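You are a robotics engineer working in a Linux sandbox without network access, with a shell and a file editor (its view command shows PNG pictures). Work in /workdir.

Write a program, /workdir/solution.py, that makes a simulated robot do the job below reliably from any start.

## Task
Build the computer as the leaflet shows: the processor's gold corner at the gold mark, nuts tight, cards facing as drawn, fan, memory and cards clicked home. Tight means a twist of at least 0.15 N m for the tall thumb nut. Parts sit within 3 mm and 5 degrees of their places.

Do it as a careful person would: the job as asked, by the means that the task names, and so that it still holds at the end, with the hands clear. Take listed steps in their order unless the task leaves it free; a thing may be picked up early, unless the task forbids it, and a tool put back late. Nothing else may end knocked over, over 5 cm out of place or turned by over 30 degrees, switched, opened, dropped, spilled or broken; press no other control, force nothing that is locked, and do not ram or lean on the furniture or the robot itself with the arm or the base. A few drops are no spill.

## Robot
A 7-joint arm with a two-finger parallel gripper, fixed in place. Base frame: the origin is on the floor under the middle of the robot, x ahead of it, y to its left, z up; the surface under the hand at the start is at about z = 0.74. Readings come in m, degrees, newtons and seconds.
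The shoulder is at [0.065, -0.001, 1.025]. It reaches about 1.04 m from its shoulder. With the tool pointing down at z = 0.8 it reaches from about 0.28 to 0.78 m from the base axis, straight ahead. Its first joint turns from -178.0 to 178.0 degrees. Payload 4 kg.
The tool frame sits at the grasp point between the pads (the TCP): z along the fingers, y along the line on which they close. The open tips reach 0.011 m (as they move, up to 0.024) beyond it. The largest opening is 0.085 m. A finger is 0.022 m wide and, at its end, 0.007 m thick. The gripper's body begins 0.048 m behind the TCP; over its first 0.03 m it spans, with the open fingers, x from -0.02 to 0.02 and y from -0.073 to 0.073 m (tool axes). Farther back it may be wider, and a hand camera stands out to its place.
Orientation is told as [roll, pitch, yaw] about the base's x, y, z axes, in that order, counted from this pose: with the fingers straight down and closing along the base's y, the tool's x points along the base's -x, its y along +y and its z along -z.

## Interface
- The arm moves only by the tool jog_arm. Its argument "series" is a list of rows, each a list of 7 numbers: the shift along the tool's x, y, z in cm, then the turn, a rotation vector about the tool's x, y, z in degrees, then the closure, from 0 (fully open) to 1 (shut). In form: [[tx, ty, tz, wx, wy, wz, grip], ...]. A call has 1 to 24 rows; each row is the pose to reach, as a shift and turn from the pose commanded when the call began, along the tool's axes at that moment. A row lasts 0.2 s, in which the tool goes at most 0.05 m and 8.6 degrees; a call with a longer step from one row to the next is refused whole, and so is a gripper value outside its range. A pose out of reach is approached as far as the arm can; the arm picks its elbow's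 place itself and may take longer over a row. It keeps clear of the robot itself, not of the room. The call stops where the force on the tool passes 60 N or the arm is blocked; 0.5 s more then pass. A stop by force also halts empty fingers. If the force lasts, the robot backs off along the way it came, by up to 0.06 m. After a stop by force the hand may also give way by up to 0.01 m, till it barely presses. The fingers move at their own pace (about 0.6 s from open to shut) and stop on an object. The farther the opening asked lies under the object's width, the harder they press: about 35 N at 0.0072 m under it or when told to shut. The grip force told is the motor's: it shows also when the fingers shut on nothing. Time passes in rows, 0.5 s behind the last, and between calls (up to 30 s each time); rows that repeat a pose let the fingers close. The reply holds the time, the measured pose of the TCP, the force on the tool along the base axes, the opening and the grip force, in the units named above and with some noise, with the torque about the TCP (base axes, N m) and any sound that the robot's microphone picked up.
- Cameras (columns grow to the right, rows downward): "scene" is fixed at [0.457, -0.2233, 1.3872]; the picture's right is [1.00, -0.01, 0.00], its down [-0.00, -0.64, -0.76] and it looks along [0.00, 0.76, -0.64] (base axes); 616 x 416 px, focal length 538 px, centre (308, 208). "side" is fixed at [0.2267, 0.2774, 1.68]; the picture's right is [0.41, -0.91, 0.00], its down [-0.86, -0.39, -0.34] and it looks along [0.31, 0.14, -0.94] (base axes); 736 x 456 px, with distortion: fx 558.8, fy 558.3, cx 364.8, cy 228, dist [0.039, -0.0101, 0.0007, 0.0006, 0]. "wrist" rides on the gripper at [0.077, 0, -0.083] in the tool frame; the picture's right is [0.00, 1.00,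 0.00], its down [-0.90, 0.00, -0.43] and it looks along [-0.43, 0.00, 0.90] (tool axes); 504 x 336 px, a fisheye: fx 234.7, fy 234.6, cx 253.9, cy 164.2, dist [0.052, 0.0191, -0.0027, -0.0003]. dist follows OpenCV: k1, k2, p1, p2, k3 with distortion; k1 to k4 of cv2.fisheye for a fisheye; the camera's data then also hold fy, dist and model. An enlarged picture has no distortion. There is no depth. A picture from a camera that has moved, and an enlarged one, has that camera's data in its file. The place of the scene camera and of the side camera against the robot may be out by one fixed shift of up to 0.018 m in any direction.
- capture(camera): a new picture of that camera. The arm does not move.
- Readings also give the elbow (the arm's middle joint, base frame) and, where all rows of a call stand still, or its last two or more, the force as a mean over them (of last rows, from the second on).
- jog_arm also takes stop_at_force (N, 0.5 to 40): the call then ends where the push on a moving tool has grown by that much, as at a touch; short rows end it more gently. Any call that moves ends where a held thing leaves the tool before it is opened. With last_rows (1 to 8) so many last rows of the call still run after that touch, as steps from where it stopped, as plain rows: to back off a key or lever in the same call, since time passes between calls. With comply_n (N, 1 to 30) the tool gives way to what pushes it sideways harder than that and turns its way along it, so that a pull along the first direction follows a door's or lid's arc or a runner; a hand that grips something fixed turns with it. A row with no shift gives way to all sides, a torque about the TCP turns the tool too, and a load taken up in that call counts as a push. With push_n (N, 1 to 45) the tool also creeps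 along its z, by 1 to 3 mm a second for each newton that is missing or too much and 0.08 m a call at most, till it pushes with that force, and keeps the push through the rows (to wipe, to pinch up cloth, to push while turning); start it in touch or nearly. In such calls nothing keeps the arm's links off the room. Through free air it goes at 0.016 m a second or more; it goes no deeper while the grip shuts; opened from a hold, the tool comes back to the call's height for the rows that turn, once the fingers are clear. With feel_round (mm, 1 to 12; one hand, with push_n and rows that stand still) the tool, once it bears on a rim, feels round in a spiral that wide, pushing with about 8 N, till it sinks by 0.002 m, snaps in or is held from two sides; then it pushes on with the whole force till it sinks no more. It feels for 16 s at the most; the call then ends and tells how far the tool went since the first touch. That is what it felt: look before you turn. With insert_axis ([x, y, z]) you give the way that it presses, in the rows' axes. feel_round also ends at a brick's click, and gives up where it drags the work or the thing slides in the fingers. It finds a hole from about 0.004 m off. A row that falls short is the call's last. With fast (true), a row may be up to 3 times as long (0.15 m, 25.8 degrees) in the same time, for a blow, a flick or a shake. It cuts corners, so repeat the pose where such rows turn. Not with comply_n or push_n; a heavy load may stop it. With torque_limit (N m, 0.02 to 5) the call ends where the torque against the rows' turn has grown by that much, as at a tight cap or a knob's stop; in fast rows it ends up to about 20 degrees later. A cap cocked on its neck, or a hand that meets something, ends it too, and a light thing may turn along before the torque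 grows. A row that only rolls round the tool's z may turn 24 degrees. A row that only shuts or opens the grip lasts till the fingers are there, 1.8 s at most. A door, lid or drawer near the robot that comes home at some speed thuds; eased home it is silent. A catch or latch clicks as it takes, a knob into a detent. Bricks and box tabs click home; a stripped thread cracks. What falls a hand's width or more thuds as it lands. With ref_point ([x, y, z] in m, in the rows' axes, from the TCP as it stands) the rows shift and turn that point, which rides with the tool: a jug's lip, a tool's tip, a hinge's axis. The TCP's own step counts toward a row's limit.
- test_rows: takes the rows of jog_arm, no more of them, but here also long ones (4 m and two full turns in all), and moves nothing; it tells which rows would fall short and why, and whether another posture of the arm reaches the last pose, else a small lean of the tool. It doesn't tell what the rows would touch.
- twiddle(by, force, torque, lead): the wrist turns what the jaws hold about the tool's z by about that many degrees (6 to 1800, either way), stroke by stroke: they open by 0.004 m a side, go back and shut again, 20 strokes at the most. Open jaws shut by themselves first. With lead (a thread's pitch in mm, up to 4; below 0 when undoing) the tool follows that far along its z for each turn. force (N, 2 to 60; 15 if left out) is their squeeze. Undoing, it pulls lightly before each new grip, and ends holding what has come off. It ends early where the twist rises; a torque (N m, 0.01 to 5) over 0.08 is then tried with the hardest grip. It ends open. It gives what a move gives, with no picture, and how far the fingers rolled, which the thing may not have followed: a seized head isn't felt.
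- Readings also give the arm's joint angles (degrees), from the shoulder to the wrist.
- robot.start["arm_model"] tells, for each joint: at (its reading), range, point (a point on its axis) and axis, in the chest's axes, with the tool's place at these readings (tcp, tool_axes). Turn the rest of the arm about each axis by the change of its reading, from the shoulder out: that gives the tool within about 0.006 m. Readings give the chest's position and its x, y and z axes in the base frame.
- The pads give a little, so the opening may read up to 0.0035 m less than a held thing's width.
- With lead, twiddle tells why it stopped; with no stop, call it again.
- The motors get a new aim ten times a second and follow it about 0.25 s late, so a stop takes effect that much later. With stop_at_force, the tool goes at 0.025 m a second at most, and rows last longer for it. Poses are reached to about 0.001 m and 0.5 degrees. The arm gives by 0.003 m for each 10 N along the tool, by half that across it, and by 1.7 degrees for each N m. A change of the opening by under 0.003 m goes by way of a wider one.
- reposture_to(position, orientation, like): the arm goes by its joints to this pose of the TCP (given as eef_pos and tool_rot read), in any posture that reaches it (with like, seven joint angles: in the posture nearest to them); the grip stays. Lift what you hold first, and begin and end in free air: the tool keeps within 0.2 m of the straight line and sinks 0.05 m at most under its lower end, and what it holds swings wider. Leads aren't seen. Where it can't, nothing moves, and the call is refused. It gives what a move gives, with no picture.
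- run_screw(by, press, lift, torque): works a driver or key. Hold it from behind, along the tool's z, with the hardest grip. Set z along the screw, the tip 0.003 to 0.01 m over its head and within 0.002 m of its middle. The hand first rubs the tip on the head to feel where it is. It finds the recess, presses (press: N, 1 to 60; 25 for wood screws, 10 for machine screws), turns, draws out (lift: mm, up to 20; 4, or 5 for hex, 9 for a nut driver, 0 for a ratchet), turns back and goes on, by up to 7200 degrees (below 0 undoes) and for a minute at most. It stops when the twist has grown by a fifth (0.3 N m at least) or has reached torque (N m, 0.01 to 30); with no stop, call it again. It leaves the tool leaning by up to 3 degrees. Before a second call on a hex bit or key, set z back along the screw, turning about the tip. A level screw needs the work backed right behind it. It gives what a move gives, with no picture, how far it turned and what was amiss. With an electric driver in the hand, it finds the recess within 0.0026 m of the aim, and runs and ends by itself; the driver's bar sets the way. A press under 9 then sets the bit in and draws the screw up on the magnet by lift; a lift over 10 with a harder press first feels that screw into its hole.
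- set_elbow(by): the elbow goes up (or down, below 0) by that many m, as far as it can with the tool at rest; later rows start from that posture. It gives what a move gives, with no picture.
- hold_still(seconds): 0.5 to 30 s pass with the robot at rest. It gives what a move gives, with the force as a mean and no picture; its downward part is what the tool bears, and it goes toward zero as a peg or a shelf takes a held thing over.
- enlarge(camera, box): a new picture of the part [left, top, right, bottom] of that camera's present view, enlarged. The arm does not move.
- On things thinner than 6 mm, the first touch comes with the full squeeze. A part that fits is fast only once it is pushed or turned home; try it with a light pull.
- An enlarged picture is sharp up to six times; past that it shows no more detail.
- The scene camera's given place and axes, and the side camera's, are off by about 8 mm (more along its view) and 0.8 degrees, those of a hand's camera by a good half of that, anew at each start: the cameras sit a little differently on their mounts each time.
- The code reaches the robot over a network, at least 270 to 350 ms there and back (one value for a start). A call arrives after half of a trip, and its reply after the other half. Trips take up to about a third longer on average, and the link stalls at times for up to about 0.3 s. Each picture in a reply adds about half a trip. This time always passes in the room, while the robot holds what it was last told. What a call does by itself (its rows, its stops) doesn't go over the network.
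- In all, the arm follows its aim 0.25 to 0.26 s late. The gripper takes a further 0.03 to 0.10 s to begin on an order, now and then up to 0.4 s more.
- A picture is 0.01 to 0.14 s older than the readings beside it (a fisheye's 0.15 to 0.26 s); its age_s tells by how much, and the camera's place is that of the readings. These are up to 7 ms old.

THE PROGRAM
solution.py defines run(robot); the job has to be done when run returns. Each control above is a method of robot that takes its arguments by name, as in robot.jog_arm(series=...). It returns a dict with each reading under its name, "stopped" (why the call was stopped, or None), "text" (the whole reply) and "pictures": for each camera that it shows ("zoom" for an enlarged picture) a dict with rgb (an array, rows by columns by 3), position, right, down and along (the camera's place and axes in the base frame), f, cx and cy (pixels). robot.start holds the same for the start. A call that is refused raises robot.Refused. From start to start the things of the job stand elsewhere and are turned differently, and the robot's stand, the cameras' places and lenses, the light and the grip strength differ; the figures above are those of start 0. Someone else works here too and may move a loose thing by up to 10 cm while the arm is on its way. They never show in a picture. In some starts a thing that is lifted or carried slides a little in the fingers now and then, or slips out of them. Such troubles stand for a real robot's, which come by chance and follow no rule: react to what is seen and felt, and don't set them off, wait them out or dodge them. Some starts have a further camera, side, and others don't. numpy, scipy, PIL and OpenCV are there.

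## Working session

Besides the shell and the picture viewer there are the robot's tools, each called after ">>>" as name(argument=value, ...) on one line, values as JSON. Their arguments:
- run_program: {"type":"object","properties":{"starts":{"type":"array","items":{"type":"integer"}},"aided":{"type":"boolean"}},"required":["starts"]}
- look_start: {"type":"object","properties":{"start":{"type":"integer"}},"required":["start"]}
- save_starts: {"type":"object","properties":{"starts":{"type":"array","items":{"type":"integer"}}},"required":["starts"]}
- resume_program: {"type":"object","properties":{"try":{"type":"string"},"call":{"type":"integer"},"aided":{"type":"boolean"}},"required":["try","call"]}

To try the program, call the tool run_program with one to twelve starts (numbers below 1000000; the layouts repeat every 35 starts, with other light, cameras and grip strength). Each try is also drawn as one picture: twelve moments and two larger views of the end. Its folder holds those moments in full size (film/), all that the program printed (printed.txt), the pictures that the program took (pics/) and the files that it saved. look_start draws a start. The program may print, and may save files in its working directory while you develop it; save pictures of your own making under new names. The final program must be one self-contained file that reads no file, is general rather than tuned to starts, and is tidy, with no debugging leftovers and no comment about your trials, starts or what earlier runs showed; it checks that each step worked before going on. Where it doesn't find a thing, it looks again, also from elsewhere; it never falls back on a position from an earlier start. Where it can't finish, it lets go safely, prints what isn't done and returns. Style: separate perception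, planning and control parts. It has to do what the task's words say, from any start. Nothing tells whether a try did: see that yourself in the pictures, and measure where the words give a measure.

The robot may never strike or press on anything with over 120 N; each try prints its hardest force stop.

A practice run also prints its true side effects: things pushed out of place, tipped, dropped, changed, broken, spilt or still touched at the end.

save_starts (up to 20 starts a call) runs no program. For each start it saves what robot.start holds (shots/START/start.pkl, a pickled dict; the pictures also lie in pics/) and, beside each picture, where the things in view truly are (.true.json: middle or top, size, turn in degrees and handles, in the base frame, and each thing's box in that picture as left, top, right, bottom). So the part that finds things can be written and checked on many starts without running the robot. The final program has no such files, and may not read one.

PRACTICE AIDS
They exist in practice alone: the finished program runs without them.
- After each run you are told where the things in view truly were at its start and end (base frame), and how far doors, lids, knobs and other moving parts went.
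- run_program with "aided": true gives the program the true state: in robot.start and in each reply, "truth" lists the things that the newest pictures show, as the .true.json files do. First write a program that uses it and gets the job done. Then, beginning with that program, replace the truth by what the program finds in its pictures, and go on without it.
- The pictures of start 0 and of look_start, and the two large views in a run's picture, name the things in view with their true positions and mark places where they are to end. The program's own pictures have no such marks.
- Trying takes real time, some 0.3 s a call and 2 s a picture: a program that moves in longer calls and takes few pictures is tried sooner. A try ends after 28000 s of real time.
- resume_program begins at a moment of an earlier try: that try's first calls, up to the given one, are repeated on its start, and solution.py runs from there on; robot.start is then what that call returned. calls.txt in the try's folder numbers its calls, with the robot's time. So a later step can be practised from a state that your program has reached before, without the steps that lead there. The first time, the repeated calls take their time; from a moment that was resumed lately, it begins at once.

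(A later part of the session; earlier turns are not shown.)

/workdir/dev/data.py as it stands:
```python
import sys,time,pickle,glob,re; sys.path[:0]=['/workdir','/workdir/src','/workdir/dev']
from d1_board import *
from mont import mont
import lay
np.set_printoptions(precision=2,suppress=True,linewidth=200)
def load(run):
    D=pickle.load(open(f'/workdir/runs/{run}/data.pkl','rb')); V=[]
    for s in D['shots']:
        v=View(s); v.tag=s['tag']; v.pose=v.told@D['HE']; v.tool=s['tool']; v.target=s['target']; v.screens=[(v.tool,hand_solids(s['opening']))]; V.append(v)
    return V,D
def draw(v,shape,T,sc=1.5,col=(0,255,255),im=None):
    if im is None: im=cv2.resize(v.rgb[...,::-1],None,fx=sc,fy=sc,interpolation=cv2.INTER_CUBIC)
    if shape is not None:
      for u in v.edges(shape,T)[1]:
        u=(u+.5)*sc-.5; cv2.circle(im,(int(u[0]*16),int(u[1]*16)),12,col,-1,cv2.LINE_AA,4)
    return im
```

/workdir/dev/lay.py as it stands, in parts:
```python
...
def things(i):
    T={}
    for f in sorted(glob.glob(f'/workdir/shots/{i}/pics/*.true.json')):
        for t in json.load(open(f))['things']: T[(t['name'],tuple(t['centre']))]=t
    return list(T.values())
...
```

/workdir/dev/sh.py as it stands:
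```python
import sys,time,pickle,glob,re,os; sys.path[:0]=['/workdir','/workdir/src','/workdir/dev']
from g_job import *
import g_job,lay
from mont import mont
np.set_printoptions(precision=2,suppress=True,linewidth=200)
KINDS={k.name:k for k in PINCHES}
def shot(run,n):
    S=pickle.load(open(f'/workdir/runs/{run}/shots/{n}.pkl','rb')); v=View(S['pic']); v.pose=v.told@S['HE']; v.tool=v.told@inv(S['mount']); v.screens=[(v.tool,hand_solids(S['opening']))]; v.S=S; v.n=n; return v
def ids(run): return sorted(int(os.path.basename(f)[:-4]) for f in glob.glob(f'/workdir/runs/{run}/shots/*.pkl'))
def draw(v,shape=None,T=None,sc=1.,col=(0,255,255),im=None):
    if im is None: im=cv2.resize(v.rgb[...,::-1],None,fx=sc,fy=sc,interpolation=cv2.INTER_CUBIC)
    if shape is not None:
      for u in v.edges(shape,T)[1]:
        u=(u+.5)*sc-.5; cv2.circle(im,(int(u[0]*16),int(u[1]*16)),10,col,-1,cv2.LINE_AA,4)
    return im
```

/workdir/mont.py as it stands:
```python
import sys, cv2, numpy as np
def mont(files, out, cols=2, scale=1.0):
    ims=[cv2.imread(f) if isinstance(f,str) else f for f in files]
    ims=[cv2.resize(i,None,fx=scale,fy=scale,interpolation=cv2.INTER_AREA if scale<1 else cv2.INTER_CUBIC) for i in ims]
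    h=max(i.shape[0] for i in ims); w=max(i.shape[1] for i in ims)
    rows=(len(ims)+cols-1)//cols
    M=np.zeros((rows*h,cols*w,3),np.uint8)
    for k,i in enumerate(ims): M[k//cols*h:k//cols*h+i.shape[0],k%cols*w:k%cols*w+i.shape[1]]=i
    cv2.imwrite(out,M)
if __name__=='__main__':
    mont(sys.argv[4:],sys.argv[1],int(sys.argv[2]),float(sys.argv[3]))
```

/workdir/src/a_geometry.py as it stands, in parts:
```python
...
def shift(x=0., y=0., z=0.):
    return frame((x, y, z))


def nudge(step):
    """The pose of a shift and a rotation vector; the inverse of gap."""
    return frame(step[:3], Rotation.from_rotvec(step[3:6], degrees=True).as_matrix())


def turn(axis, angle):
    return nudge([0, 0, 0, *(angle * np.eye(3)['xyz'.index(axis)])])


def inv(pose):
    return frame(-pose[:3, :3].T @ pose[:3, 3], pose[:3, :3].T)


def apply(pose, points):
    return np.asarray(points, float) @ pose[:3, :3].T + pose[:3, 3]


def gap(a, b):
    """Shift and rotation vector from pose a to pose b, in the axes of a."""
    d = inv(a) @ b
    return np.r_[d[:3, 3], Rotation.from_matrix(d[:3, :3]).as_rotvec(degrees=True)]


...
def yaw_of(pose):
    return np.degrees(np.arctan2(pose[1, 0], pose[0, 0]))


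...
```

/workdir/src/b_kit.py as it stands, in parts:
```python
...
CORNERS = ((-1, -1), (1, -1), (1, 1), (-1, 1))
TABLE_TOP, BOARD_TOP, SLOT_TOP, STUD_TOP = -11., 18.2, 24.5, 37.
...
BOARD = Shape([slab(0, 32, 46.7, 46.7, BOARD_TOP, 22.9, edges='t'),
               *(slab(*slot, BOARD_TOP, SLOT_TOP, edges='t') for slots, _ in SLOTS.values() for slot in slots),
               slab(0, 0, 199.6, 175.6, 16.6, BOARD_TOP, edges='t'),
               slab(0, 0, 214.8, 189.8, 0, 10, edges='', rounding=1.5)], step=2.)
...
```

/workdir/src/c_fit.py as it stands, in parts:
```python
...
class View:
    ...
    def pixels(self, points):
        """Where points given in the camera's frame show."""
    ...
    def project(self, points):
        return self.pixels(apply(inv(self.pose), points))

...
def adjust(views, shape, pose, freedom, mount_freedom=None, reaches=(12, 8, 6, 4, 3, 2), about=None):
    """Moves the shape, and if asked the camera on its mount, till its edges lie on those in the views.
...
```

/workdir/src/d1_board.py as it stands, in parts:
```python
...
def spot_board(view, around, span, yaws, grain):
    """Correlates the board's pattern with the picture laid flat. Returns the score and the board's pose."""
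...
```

View /workdir/v/a.png

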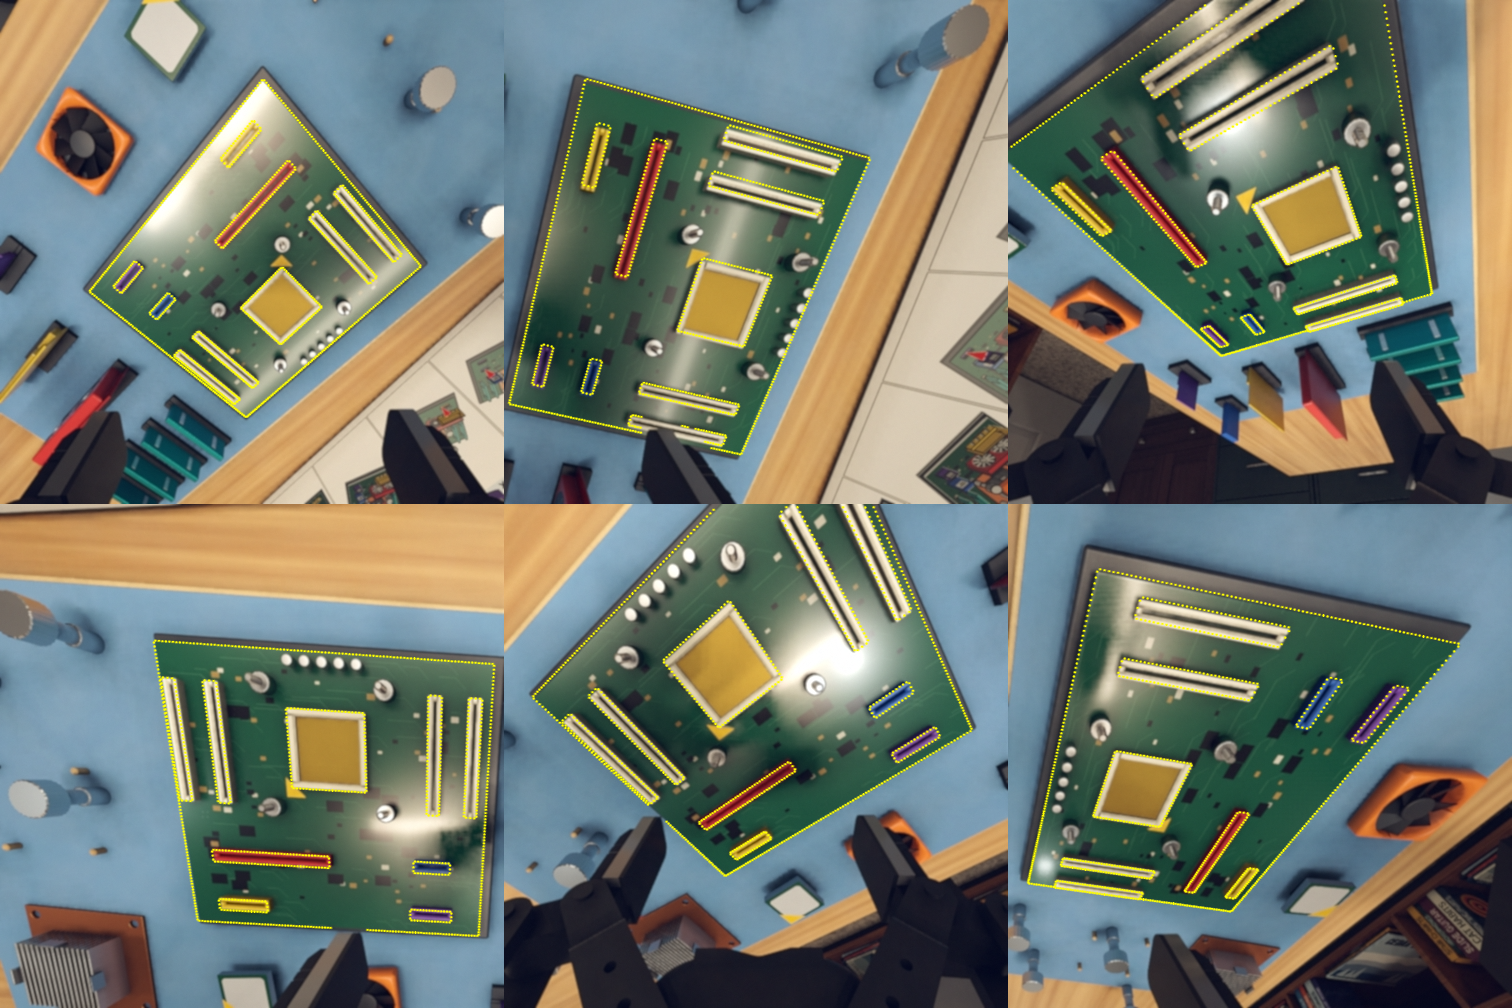

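```bash
cd /workdir/dev && cat > t16.py <<'EOF'
from sh import *
def calib(views, board, verbose=True):
    corners = np.array([(90 * i, 70 * j, SLOT_TOP) for i, j in CORNERS]); correction=np.eye(4)
    for rnd in range(4):
        seen=[]
        for view in views:
            view.pose=view.told@correction
            starts=[spot_board(view, board[:3, 3], 30, yaw_of(board) + np.arange(-5, 6), 1.5)[1]] if rnd==0 else [board, board@shift(z=4), board@shift(z=-4)]
            fits=[adjust([view], BOARD, p, (5, 5, 10, 2, 2, 2), reaches=(10, 8, 6, 4, 3, 2)) for p in starts]
            pose,_,support=max(fits,key=lambda f:f[2])
            print('   ',rnd,view.n,gap(board,pose),[round(f[2],2) for f in fits])
            if support > .6: seen.append((view, view.project(apply(pose, corners))))
        def misses(x):
            points = apply(board @ nudge([*x[:3], 0, 0, x[3]]), corners)
            return np.r_[np.ravel([view.pixels(apply(inv(view.told @ nudge(x[4:])), points)) - pixels for view, pixels in seen]), .02 * x[4:]]
        x = least_squares(misses, np.zeros(10), loss='soft_l1').x
        for view, _ in seen: view.pose = view.told @ nudge(x[4:])
        board, more, support = adjust([view for view, _ in seen], BOARD, board @ nudge([*x[:3], 0, 0, x[3]]),(2, 2, 2, 0, 0, 1), (2, 2, 2, 1, 1, 1), (4, 3, 2, 2))
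        correction=nudge(x[4:])@more
        print(rnd,gap(np.eye(4),board),gap(np.eye(4),correction),support)
for run in sys.argv[1:]:
    I=ids(run); V=[shot(run,n) for n in I[:7]]; B=V[1].S['board']; print(gap(np.eye(4),B)); calib(V,B)
EOF
python t16.py 019_start4; ls ../runs/018_start36/ ../runs/018_start36/* | head -30; cat t11.py | head -40
```

```text
[451. 443. 750.   0.   0. -44.]
    0 4 [ 0.78 -1.27 -7.79 -0.21 -0.11 -0.61] [np.float64(0.93)]
    0 6 [-2.77 -4.33 -4.58 -1.29  0.73 -0.06] [np.float64(0.74)]
    0 8 [-2.55 -1.14 -1.46  0.43  0.27 -0.65] [np.float64(0.68)]
    0 10 [ 3.12 -0.32  0.39 -1.36 -2.04  0.21] [np.float64(0.7)]
    0 12 [-0.32  0.06 -4.51  0.23  0.17 -0.67] [np.float64(0.75)]
    0 14 [-4.52 -0.51 -7.48  0.4  -0.03 -0.61] [np.float64(1.0)]
    0 16 [-2.43 -2.71 -4.09 -1.25 -1.72 -1.45] [np.float64(0.64)]
0 [449.3  442.55 753.28  -0.    -0.   -45.67] [ 0.82  4.34 -9.5   0.13 -0.2   1.  ] 0.7515923566878981
    1 4 [ 0.45  0.23 -0.81 -0.12  0.16  0.07] [np.float64(0.93), np.float64(0.93), np.float64(0.93)]
    1 6 [ 1.73  0.37 -1.06 -0.02  0.1   0.07] [np.float64(0.74), np.float64(0.74), np.float64(0.99)]
    1 8 [ 0.29 -0.15 -0.51  0.47 -0.02  0.17] [np.float64(0.99), np.float64(0.99), np.float64(0.99)]
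    1 10 [-0.2   0.22 -1.34  0.07  0.01  0.08] [np.float64(0.97), np.float64(0.72), np.float64(0.97)]
    1 12 [-0.18 -0.75 -0.76 -0.11 -0.13  0.11] [np.float64(0.96), np.float64(0.75), np.float64(0.96)]
    1 14 [-0.74 -0.31 -0.33 -0.15 -0.19  0.2 ] [np.float64(1.0), np.float64(1.0), np.float64(1.0)]
    1 16 [-0.21  0.   -0.79 -0.24 -1.    0.18] [np.float64(0.86), np.float64(0.85), np.float64(0.86)]
1 [449.34 442.42 751.39  -0.    -0.   -45.07] [ 0.6   2.86 -8.97  0.01 -0.05  0.51] 0.9525015832805573
    2 4 [-0.04  0.05  0.14 -0.1   0.02 -0.02] [np.float64(0.93), np.float64(0.93), np.float64(0.93)]
    2 6 [ 0.03  0.02 -0.02  0.02 -0.01 -0.02] [np.float64(0.99), np.float64(0.73), np.float64(0.99)]
    2 8 [-0.05 -0.15  0.16  0.17 -0.    0.  ] [np.float64(0.99), np.float64(0.99), np.float64(0.99)]
    2 10 [-0.29  0.13 -0.37 -0.04 -0.03 -0.01] [np.float64(0.97), np.float64(0.97), np.float64(0.66)]
    2 12 [ 0.06 -0.05  0.1  -0.17 -0.01  0.02] [np.float64(0.96), np.float64(0.96), np.float64(0.96)]
    2 14 [ 0.13  0.09 -0.02  0.07 -0.06  0.06] [np.float64(1.0), np.float64(1.0), np.float64(1.0)]
    2 16 [ 0.03 -0.13  0.23 -0.23 -0.88  0.09] [np.float64(0.86), np.float64(0.86), np.float64(0.86)]
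2 [449.35 442.43 751.39  -0.    -0.   -45.07] [ 0.6   2.86 -8.97  0.01 -0.05  0.51] 0.9520265991133628
    3 4 [-0.04  0.05  0.14 -0.1   0.02 -0.02] [np.float64(0.93), np.float64(0.93), np.float64(0.93)]
    3 6 [ 0.03  0.02 -0.02  0.03 -0.01 -0.02] [np.float64(0.99), np.float64(0.74), np.float64(0.99)]
    3 8 [-0.05 -0.16  0.16  0.17 -0.   -0.  ] [np.float64(0.99), np.float64(0.99), np.float64(0.99)]
    3 10 [-0.29  0.13 -0.37 -0.04 -0.03 -0.01] [np.float64(0.97), np.float64(0.96), np.float64(0.67)]
    3 12 [ 0.06 -0.05  0.1  -0.17 -0.01  0.02] [np.float64(0.96), np.float64(0.96), np.float64(0.96)]
    3 14 [ 0.13  0.09 -0.02  0.07 -0.06  0.06] [np.float64(1.0), np.float64(1.0), np.float64(1.0)]
    3 16 [ 0.03 -0.13  0.22 -0.24 -0.89  0.09] [np.float64(0.86), np.float64(0.86), np.float64(0.86)]
3 [449.35 442.43 751.39  -0.    -0.   -45.07] [ 0.6   2.86 -8.97  0.01 -0.05  0.51] 0.9526599113362888
../runs/018_start36/calls.txt
../runs/018_start36/data.pkl
../runs/018_start36/film.png
../runs/018_start36/printed.txt
../runs/018_start36/solution.py

../runs/018_start36/:
calls.txt
data.pkl
film
film.png
pics
printed.txt
solution.py

../runs/018_start36/film:
00_0s.png
01_12s.png
02_26s.png
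03_36s.png
04_48s.png
05_62s.png
06_76s.png
07_90s.png
08_104s.png
09_111s.png
10_124s.png
11_136s.png

../runs/018_start36/pics:
from data import *
from d2_parts import *
K={'memory module':MEMORY,'red graphics card':RED,'blue flash drive':BLUE,'yellow sound card':YELLOW,'purple radio card':PURPLE,'orange fan':FAN,'processor':PROCESSOR,'heat sink':SINK,'tall thumb nut':NUT}
if __name__=='__main__':
 for run in sorted(glob.glob('/workdir/runs/01[78]*'))[int(sys.argv[1])::2]:
    run=run.split('/')[-1]; V,D=load(run); n=int(run.split('start')[-1])%35; TT=lay.things(n); S=[v for v in V if v.tag=='survey']; B=D['B']; z0=B[2,3]; line=[]; known=[]; t0=time.time()
    def err(p,name): return min((apply(inv(B),p.middle)-apply(inv(B),1000*np.array(t['centre'])) for t in TT if t['name']==name),key=np.linalg.norm)
    for name,k in K.items():
        N=4 if k in(NUT,MEMORY) else 1
        F=find_parts(S,k,B,N,known); ok=[p for p in F if p.merit>SURE][:N]
        if len(ok)<N: G=find_parts(S,k,B,N-len(ok),known+ok,True); F=sorted(F+G,key=lambda p:-p.merit)
        known+=[p for p in F if p.merit>SURE][:N]
        line.append(f'{name[:3]} '+' '.join(f'{p.merit*100:.0f}'+(f'!{np.linalg.norm(err(p,name)):.0f}' if np.linalg.norm(err(p,name))>6 else '')+(f't{tilt_of(p.pose):.0f}' if tilt_of(p.pose)>12 else '')+('F' if k.symmetry==360 and abs(wrap(yaw_of(p.pose)-yaw_of(B)))>10 else '') for p in F[:N+1]))
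    print(run,f'{time.time()-t0:.0f}s',' | '.join(line),'spots',len(free_spots(S,B)),flush=True)
    C=[v for v in V if v.tag in K]; line=[]
    for a,b in zip(C[::2],C[1::2]):
        k=K[a.tag]; fl=floors_at(B,k,a.target); p=recognise([a,b],k,a.target,fl,16,2)
        if p.merit<SURE+.1 and k is NUT: p=max(p,recognise([a,b],k,a.target,fl,16,2,True),key=lambda p:p.merit)
        if k is PROCESSOR: p.pose=gold_corner([a,b],p.pose,11,17)
        if k is SINK: p.pose=along_fins([a,b],p.pose)
        e=err(p,a.tag); t=min((t for t in TT if t['name']==a.tag),key=lambda t:np.linalg.norm(1000*np.array(t['centre'])-a.target))
        line.append(f"{a.tag[:3]} {p.merit*100:.0f} {e[0]:.0f},{e[1]:.0f}"+(f" y{wrap(yaw_of(p.pose)-t['yaw']):.0f}" if k.symmetry else '')+(f" t{tilt_of(p.pose):.0f}/{t['tilt']}" if t['tilt'] else ''))
    print('    ',' | '.join(line).replace('-0','0'),'mark',round(yaw_of(inv(B)@gold_corner([v for v in V if v.tag=='cal'],B@SOCKET@shift(z=BOARD_TOP),25,31))),flush=True)
```

```bash
cd /workdir; for r in runs/017_* runs/018_* runs/019_*; do echo $r $(stat -c '%y' $r/solution.py | cut -c12-19) $(stat -c '%y' $r/pics/$(ls $r/pics | head -1) | cut -c12-19) $(stat -c '%y' $r/printed.txt | cut -c12-19) $(tail -1 $r/calls.txt | cut -c1-60); done; sed -n '370,378p' runs/019_start18/calls.txt | cut -c1-200; sed -n '492,500p;526,531p' runs/019_start4/calls.txt | cut -c1-200; nproc; cat mont.py
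```

```text
runs/017_start10 21:49:44 00:00:00 21:51:37 75 148.3 s enlarge
runs/017_start11 21:49:45 00:00:00 21:51:30 73 128.7 s enlarge
runs/017_start26 21:49:45 00:00:00 21:51:35 75 139.8 s enlarge
runs/017_start3 21:49:44 00:00:00 21:51:31 73 127.4 s enlarge
runs/018_start36 21:53:46 00:00:00 21:55:42 76 135.7 s enlarge
runs/018_start40 21:53:13 00:00:00 21:55:21 76 138.9 s enlarge
runs/018_start42 21:53:48 00:00:00 21:55:40 75 129.1 s enlarge
runs/018_start51 21:53:11 00:00:00 21:55:15 75 136.8 s enlarge
runs/018_start58 21:53:14 00:00:00 21:55:22 77 140.7 s enlarge
runs/018_start59 21:53:51 00:00:00 21:55:50 77 144.3 s enlarge
runs/018_start64 21:53:12 00:00:00 21:55:18 75 131.6 s enlarge
runs/018_start68 21:53:52 00:00:00 21:55:45 75 129.4 s enlarge
runs/019_start1 22:27:46 00:00:00 22:55:58 439 1530.4 s enlarge
runs/019_start12 22:27:46 00:00:00 22:57:22 437 1592.2 s enlarge
runs/019_start18 22:27:46 00:00:00 22:57:33 447 1605.9 s enlarge
runs/019_start4 22:27:46 00:00:00 23:01:17 570 1855.8 s enlarge
370 1438.1 s enlarge
371 1442.1 s jog_arm
372 1443.5 s jog_arm
373 1443.8 s enlarge
374 1446.3 s jog_arm
375 1448.2 s jog_arm
376 1449.3 s jog_arm
377 1450.5 s jog_arm
378 1453.4 s jog_arm
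492 1687.9 s jog_arm
493 1689.2 s jog_arm
494 1689.5 s enlarge
495 1692.1 s jog_arm
496 1694.0 s jog_arm
497 1696.9 s jog_arm
498 1697.9 s jog_arm
499 1699.3 s jog_arm
500 1702.2 s jog_arm
526 1762.6 s jog_arm
527 1763.0 s enlarge
528 1765.5 s jog_arm
529 1766.5 s jog_arm
530 1767.8 s jog_arm
531 1770.1 s jog_arm
2
import sys, cv2, numpy as np
def mont(files, out, cols=2, scale=1.0):
    ims=[cv2.imread(f) if isinstance(f,str) else f for f in files]
    ims=[cv2.resize(i,None,fx=scale,fy=scale,interpolation=cv2.INTER_AREA if scale<1 else cv2.INTER_CUBIC) for i in ims]
    h=max(i.shape[0] for i in ims); w=max(i.shape[1] for i in ims)
    rows=(len(ims)+cols-1)//cols
    M=np.zeros((rows*h,cols*w,3),np.uint8)
    for k,i in enumerate(ims): M[k//cols*h:k//cols*h+i.shape[0],k%cols*w:k%cols*w+i.shape[1]]=i
    cv2.imwrite(out,M)
if __name__=='__main__':
    mont(sys.argv[4:],sys.argv[1],int(sys.argv[2]),float(sys.argv[3]))
```

```bash
cd /workdir/dev && cat > t17.py <<'EOF'
from sh import *
ims=[]
for run,ns in (('019_start18',(385,387,400,402,423,425)),('019_start4',(507,509,534,536))):
    I=ids(run)
    for n in ns:
        n=min(I,key=lambda i:abs(i-n)); v=shot(run,n); ims.append(draw(v)); print(run,n,v.rgb.shape)
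mont(ims[:9],'/workdir/v/a.png',3,1)
EOF
python t17.py
```

```text
019_start18 385 (504, 504, 3)
019_start18 387 (504, 504, 3)
019_start18 399 (504, 504, 3)
019_start18 402 (504, 504, 3)
019_start18 423 (504, 504, 3)
019_start18 425 (504, 504, 3)
019_start4 507 (504, 504, 3)
019_start4 509 (504, 504, 3)
019_start4 534 (504, 504, 3)
019_start4 536 (504, 504, 3)
```

View /workdir/v/a.png

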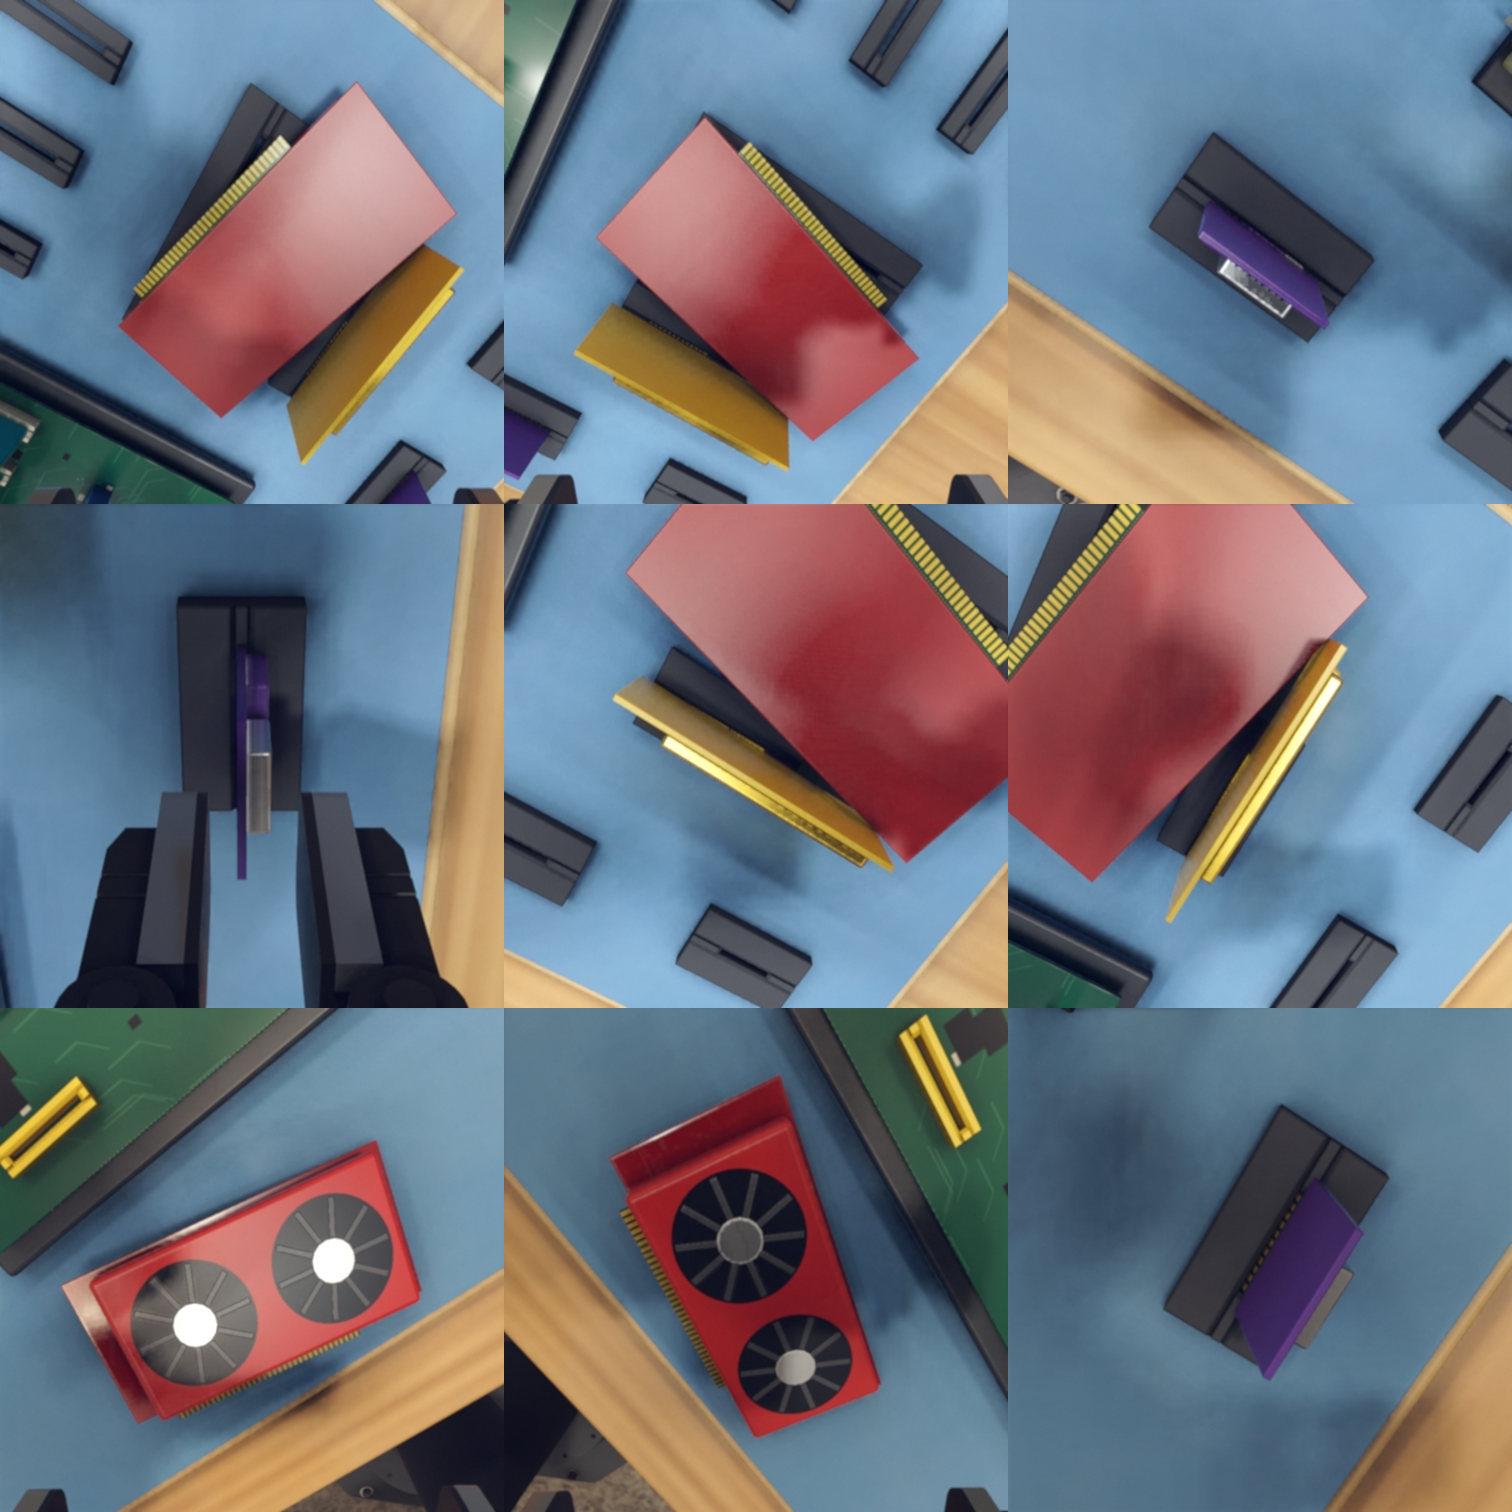

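```bash
cd /workdir/dev && cat lay.py; python - <<'EOF'
import lay
for t in lay.things(0): print({k:v for k,v in t.items() if k not in('box',)})
EOF
cat ../runs/019_start18/printed.txt; python - <<'EOF'
from sh import *
v=shot('019_start18',387)
for t in v.S['truth']: print(t)
EOF
```

```text
import json,glob,numpy as np
def things(i):
    T={}
    for f in sorted(glob.glob(f'/workdir/shots/{i}/pics/*.true.json')):
        for t in json.load(open(f))['things']: T[(t['name'],tuple(t['centre']))]=t
    return list(T.values())
if __name__=='__main__':
  for i in range(35):
    T=things(i); b=[t for t in T if t['name']=='main board'][0]; c=np.array(b['centre'][:2]); a=np.radians(b['yaw']); R=np.array([[np.cos(a),-np.sin(a)],[np.sin(a),np.cos(a)]])
    r=lambda t: int(1000*np.hypot(t['centre'][0]-.062,t['centre'][1]))
    loc=lambda t: tuple((1000*R.T@(np.array(t['centre'][:2])-c)).round().astype(int).tolist())
    s=[t for t in T if t['name']=='heat sink']
    print(i,r(b),'sink',[(r(t),loc(t),t['tilt'],t['foot_top_z'][0]) for t in s],'nuts',[(r(t),*loc(t))+((t['tilt'],) if t['tilt'] else ()) for t in T if 'nut' in t['name']],'mem',max(r(t) for t in T if 'mem' in t['name']),'min',min(r(t) for t in T))
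{'name': 'main board', 'centre': [0.517, 0.429, 0.769], 'size': [0.215, 0.19, 0.037], 'yaw': -45.0, 'tilt': 0, 'foot_top_z': [0.751, 0.788]}
{'name': 'processor', 'centre': [0.358, 0.377, 0.764], 'size': [0.038, 0.038, 0.006], 'yaw': -41.0, 'tilt': 0, 'foot_top_z': [0.761, 0.767]}
{'name': 'heat sink', 'centre': [0.378, 0.702, 0.765], 'size': [0.086, 0.086, 0.031], 'yaw': -157.0, 'tilt': 10, 'foot_top_z': [0.74, 0.789]}
{'name': 'tall thumb nut', 'centre': [0.376, 0.566, 0.772], 'size': [0.022, 0.022, 0.043], 'yaw': 18.0, 'tilt': 0, 'foot_top_z': [0.751, 0.794]}
{'name': 'tall thumb nut', 'centre': [0.362, 0.522, 0.772], 'size': [0.022, 0.022, 0.043], 'yaw': -45.0, 'tilt': 0, 'foot_top_z': [0.751, 0.794]}
{'name': 'tall thumb nut', 'centre': [0.446, 0.644, 0.772], 'size': [0.022, 0.022, 0.043], 'yaw': 76.0, 'tilt': 0, 'foot_top_z': [0.751, 0.794]}
{'name': 'tall thumb nut', 'centre': [0.43, 0.576, 0.772], 'size': [0.022, 0.022, 0.043], 'yaw': 142.0, 'tilt': 0, 'foot_top_z': [0.751, 0.794]}
{'name': 'orange fan', 'centre': [0.419, 0.311, 0.758], 'size': [0.05, 0.05, 0.015], 'yaw': -40.0, 'tilt': 0, 'foot_top_z': [0.751, 0.766]}
{'name': 'memory module', 'centre': [0.666, 0.371, 0.767], 'size': [0.006, 0.068, 0.031], 'yaw': -45.0, 'tilt': 0, 'foot_top_z': [0.752, 0.783]}
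{'name': 'memory module', 'centre': [0.692, 0.345, 0.767], 'size': [0.006, 0.068, 0.031], 'yaw': -45.0, 'tilt': 0, 'foot_top_z': [0.752, 0.783]}
{'name': 'memory module', 'centre': [0.718, 0.319, 0.767], 'size': [0.006, 0.068, 0.031], 'yaw': -45.0, 'tilt': 0, 'foot_top_z': [0.752, 0.783]}
{'name': 'memory module', 'centre': [0.744, 0.293, 0.767], 'size': [0.006, 0.068, 0.031], 'yaw': -45.0, 'tilt': 0, 'foot_top_z': [0.752, 0.783]}
{'name': 'red graphics card', 'centre': [0.635, 0.269, 0.78], 'size': [0.11, 0.013, 0.057], 'yaw': -45.0, 'tilt': 0, 'foot_top_z': [0.752, 0.809]}
{'name': 'blue flash drive', 'centre': [0.566, 0.167, 0.773], 'size': [0.028, 0.008, 0.043], 'yaw': -45.0, 'tilt': 0, 'foot_top_z': [0.752, 0.795]}
{'name': 'yellow sound card', 'centre': [0.586, 0.234, 0.774], 'size': [0.08, 0.008, 0.045], 'yaw': -45.0, 'tilt': 0, 'foot_top_z': [0.752, 0.797]}
{'name': 'purple radio card', 'centre': [0.504, 0.226, 0.77], 'size': [0.03, 0.006, 0.037], 'yaw': -45.0, 'tilt': 0, 'foot_top_z': [0.752, 0.789]}
red graphics card: the arm stopped on its way (stopped in row 1: the held thing left the tool; the commanded pose is now the measured one)
red graphics card: there is no way to take the red graphics card
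red graphics card: there is no way to take the red graphics card
time 1605.5 calls 447 cpu 34
{'name': 'main board', 'centre': [0.344, 0.406, 0.769], 'size': [0.215, 0.19, 0.037], 'yaw': -45.0, 'tilt': 0, 'foot_top_z': [0.751, 0.788]}
{'name': 'processor', 'centre': [0.366, 0.429, 0.774], 'size': [0.038, 0.038, 0.006], 'yaw': -45.0, 'tilt': 0, 'foot_top_z': [0.771, 0.777]}
{'name': 'heat sink', 'centre': [0.367, 0.429, 0.793], 'size': [0.086, 0.086, 0.031], 'yaw': -45.0, 'tilt': 0, 'foot_top_z': [0.778, 0.809]}
{'name': 'tall thumb nut', 'centre': [0.418, 0.428, 0.802], 'size': [0.022, 0.022, 0.043], 'yaw': -116.0, 'tilt': 0, 'foot_top_z': [0.781, 0.824]}
{'name': 'tall thumb nut', 'centre': [0.316, 0.429, 0.802], 'size': [0.022, 0.022, 0.043], 'yaw': -144.0, 'tilt': 0, 'foot_top_z': [0.781, 0.824]}
{'name': 'tall thumb nut', 'centre': [0.367, 0.48, 0.802], 'size': [0.022, 0.022, 0.043], 'yaw': -64.0, 'tilt': 0, 'foot_top_z': [0.781, 0.824]}
{'name': 'tall thumb nut', 'centre': [0.367, 0.378, 0.802], 'size': [0.022, 0.022, 0.043], 'yaw': 148.0, 'tilt': 0, 'foot_top_z': [0.781, 0.824]}
{'name': 'orange fan', 'centre': [0.367, 0.429, 0.812], 'size': [0.05, 0.05, 0.015], 'yaw': -45.0, 'tilt': 0, 'foot_top_z': [0.805, 0.82]}
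{'name': 'memory module', 'centre': [0.321, 0.476, 0.786], 'size': [0.006, 0.068, 0.031], 'yaw': -45.0, 'tilt': 0, 'foot_top_z': [0.77, 0.801]}
{'name': 'memory module', 'centre': [0.413, 0.382, 0.786], 'size': [0.006, 0.068, 0.031], 'yaw': -46.0, 'tilt': 1, 'foot_top_z': [0.77, 0.801]}
{'name': 'memory module', 'centre': [0.304, 0.493, 0.785], 'size': [0.006, 0.068, 0.031], 'yaw': -46.0, 'tilt': 0, 'foot_top_z': [0.77, 0.801]}
{'name': 'memory module', 'centre': [0.43, 0.365, 0.785], 'size': [0.006, 0.068, 0.031], 'yaw': -45.0, 'tilt': 0, 'foot_top_z': [0.77, 0.801]}
{'name': 'red graphics card', 'centre': [0.446, 0.236, 0.763], 'size': [0.11, 0.013, 0.057], 'yaw': -59.0, 'tilt': 90, 'foot_top_z': [0.757, 0.77]}
{'name': 'blue flash drive', 'centre': [0.363, 0.332, 0.792], 'size': [0.028, 0.008, 0.043], 'yaw': -45.0, 'tilt': 2, 'foot_top_z': [0.77, 0.813]}
{'name': 'yellow sound card', 'centre': [0.412, 0.211, 0.775], 'size': [0.08, 0.008, 0.045], 'yaw': -46.0, 'tilt': 5, 'foot_top_z': [0.752, 0.798]}
{'name': 'purple radio card', 'centre': [0.331, 0.204, 0.77], 'size': [0.03, 0.006, 0.037], 'yaw': -45.0, 'tilt': 0, 'foot_top_z': [0.752, 0.789]}
```

```bash
cd /workdir/dev && cat > t18.py <<'EOF'
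from sh import *
import collections
# where things stand in the board frame over all layouts
fig=np.full((1000,1500,3),255,'u1')
cols={'mem':(160,160,0),'red':(0,0,255),'blu':(255,0,0),'yel':(0,200,220),'pur':(160,0,160),'ora':(0,120,255),'pro':(0,160,0),'hea':(40,80,140),'tal':(90,90,90)}
P=lambda x,y:(int(750+2*x),int(450-2*y))
cv2.rectangle(fig,P(-280,-190),P(268,115),(0,0,0));cv2.rectangle(fig,P(-107,-95),P(107,95),(0,0,0))
for n in range(35):
    B=lay.board(n) if hasattr(lay,'board') else None
    TT=lay.things(n); b=[t for t in TT if 'board' in t['name']][0]; B=shift(*(1000*np.array(b['centre'])))@turn('z',b['yaw'])
    s=apply(inv(B),[65,0,1025]); print(n,s[:2].round(),end='; ')
    for t in TT:
        if t['name'][:3] in cols:
            p=apply(inv(B),1000*np.array(t['centre'])); cv2.circle(fig,P(*p[:2]),5,cols[t['name'][:3]],-1)
cv2.imwrite('/workdir/v/a.png',fig)
EOF
python t18.py
```

```text
0 [ -16. -623.]; 1 [ -59. -534.]; 2 [  -8. -584.]; 3 [  38. -529.]; 4 [  41. -584.]; 5 [  91. -583.]; 6 [ -59. -584.]; 7 [  79. -623.]; 8 [ -59. -584.]; 9 [ -59. -534.]; 10 [ -33. -516.]; 11 [-109. -535.]; 12 [  -9. -534.]; 13 [  27. -559.]; 14 [  -3. -562.]; 15 [ -59. -584.]; 16 [  42. -534.]; 17 [  -6. -531.]; 18 [  91. -484.]; 19 [  37. -524.]; 20 [  42. -534.]; 21 [ -46. -576.]; 22 [  41. -535.]; 23 [-109. -584.]; 24 [ -74. -575.]; 25 [  -8. -472.]; 26 [ -10. -517.]; 27 [  41. -634.]; 28 [  42. -534.]; 29 [ -59. -484.]; 30 [  81. -529.]; 31 [  42. -534.]; 32 [ -59. -534.]; 33 [  51. -628.]; 34 [ -54. -568.]; 
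```

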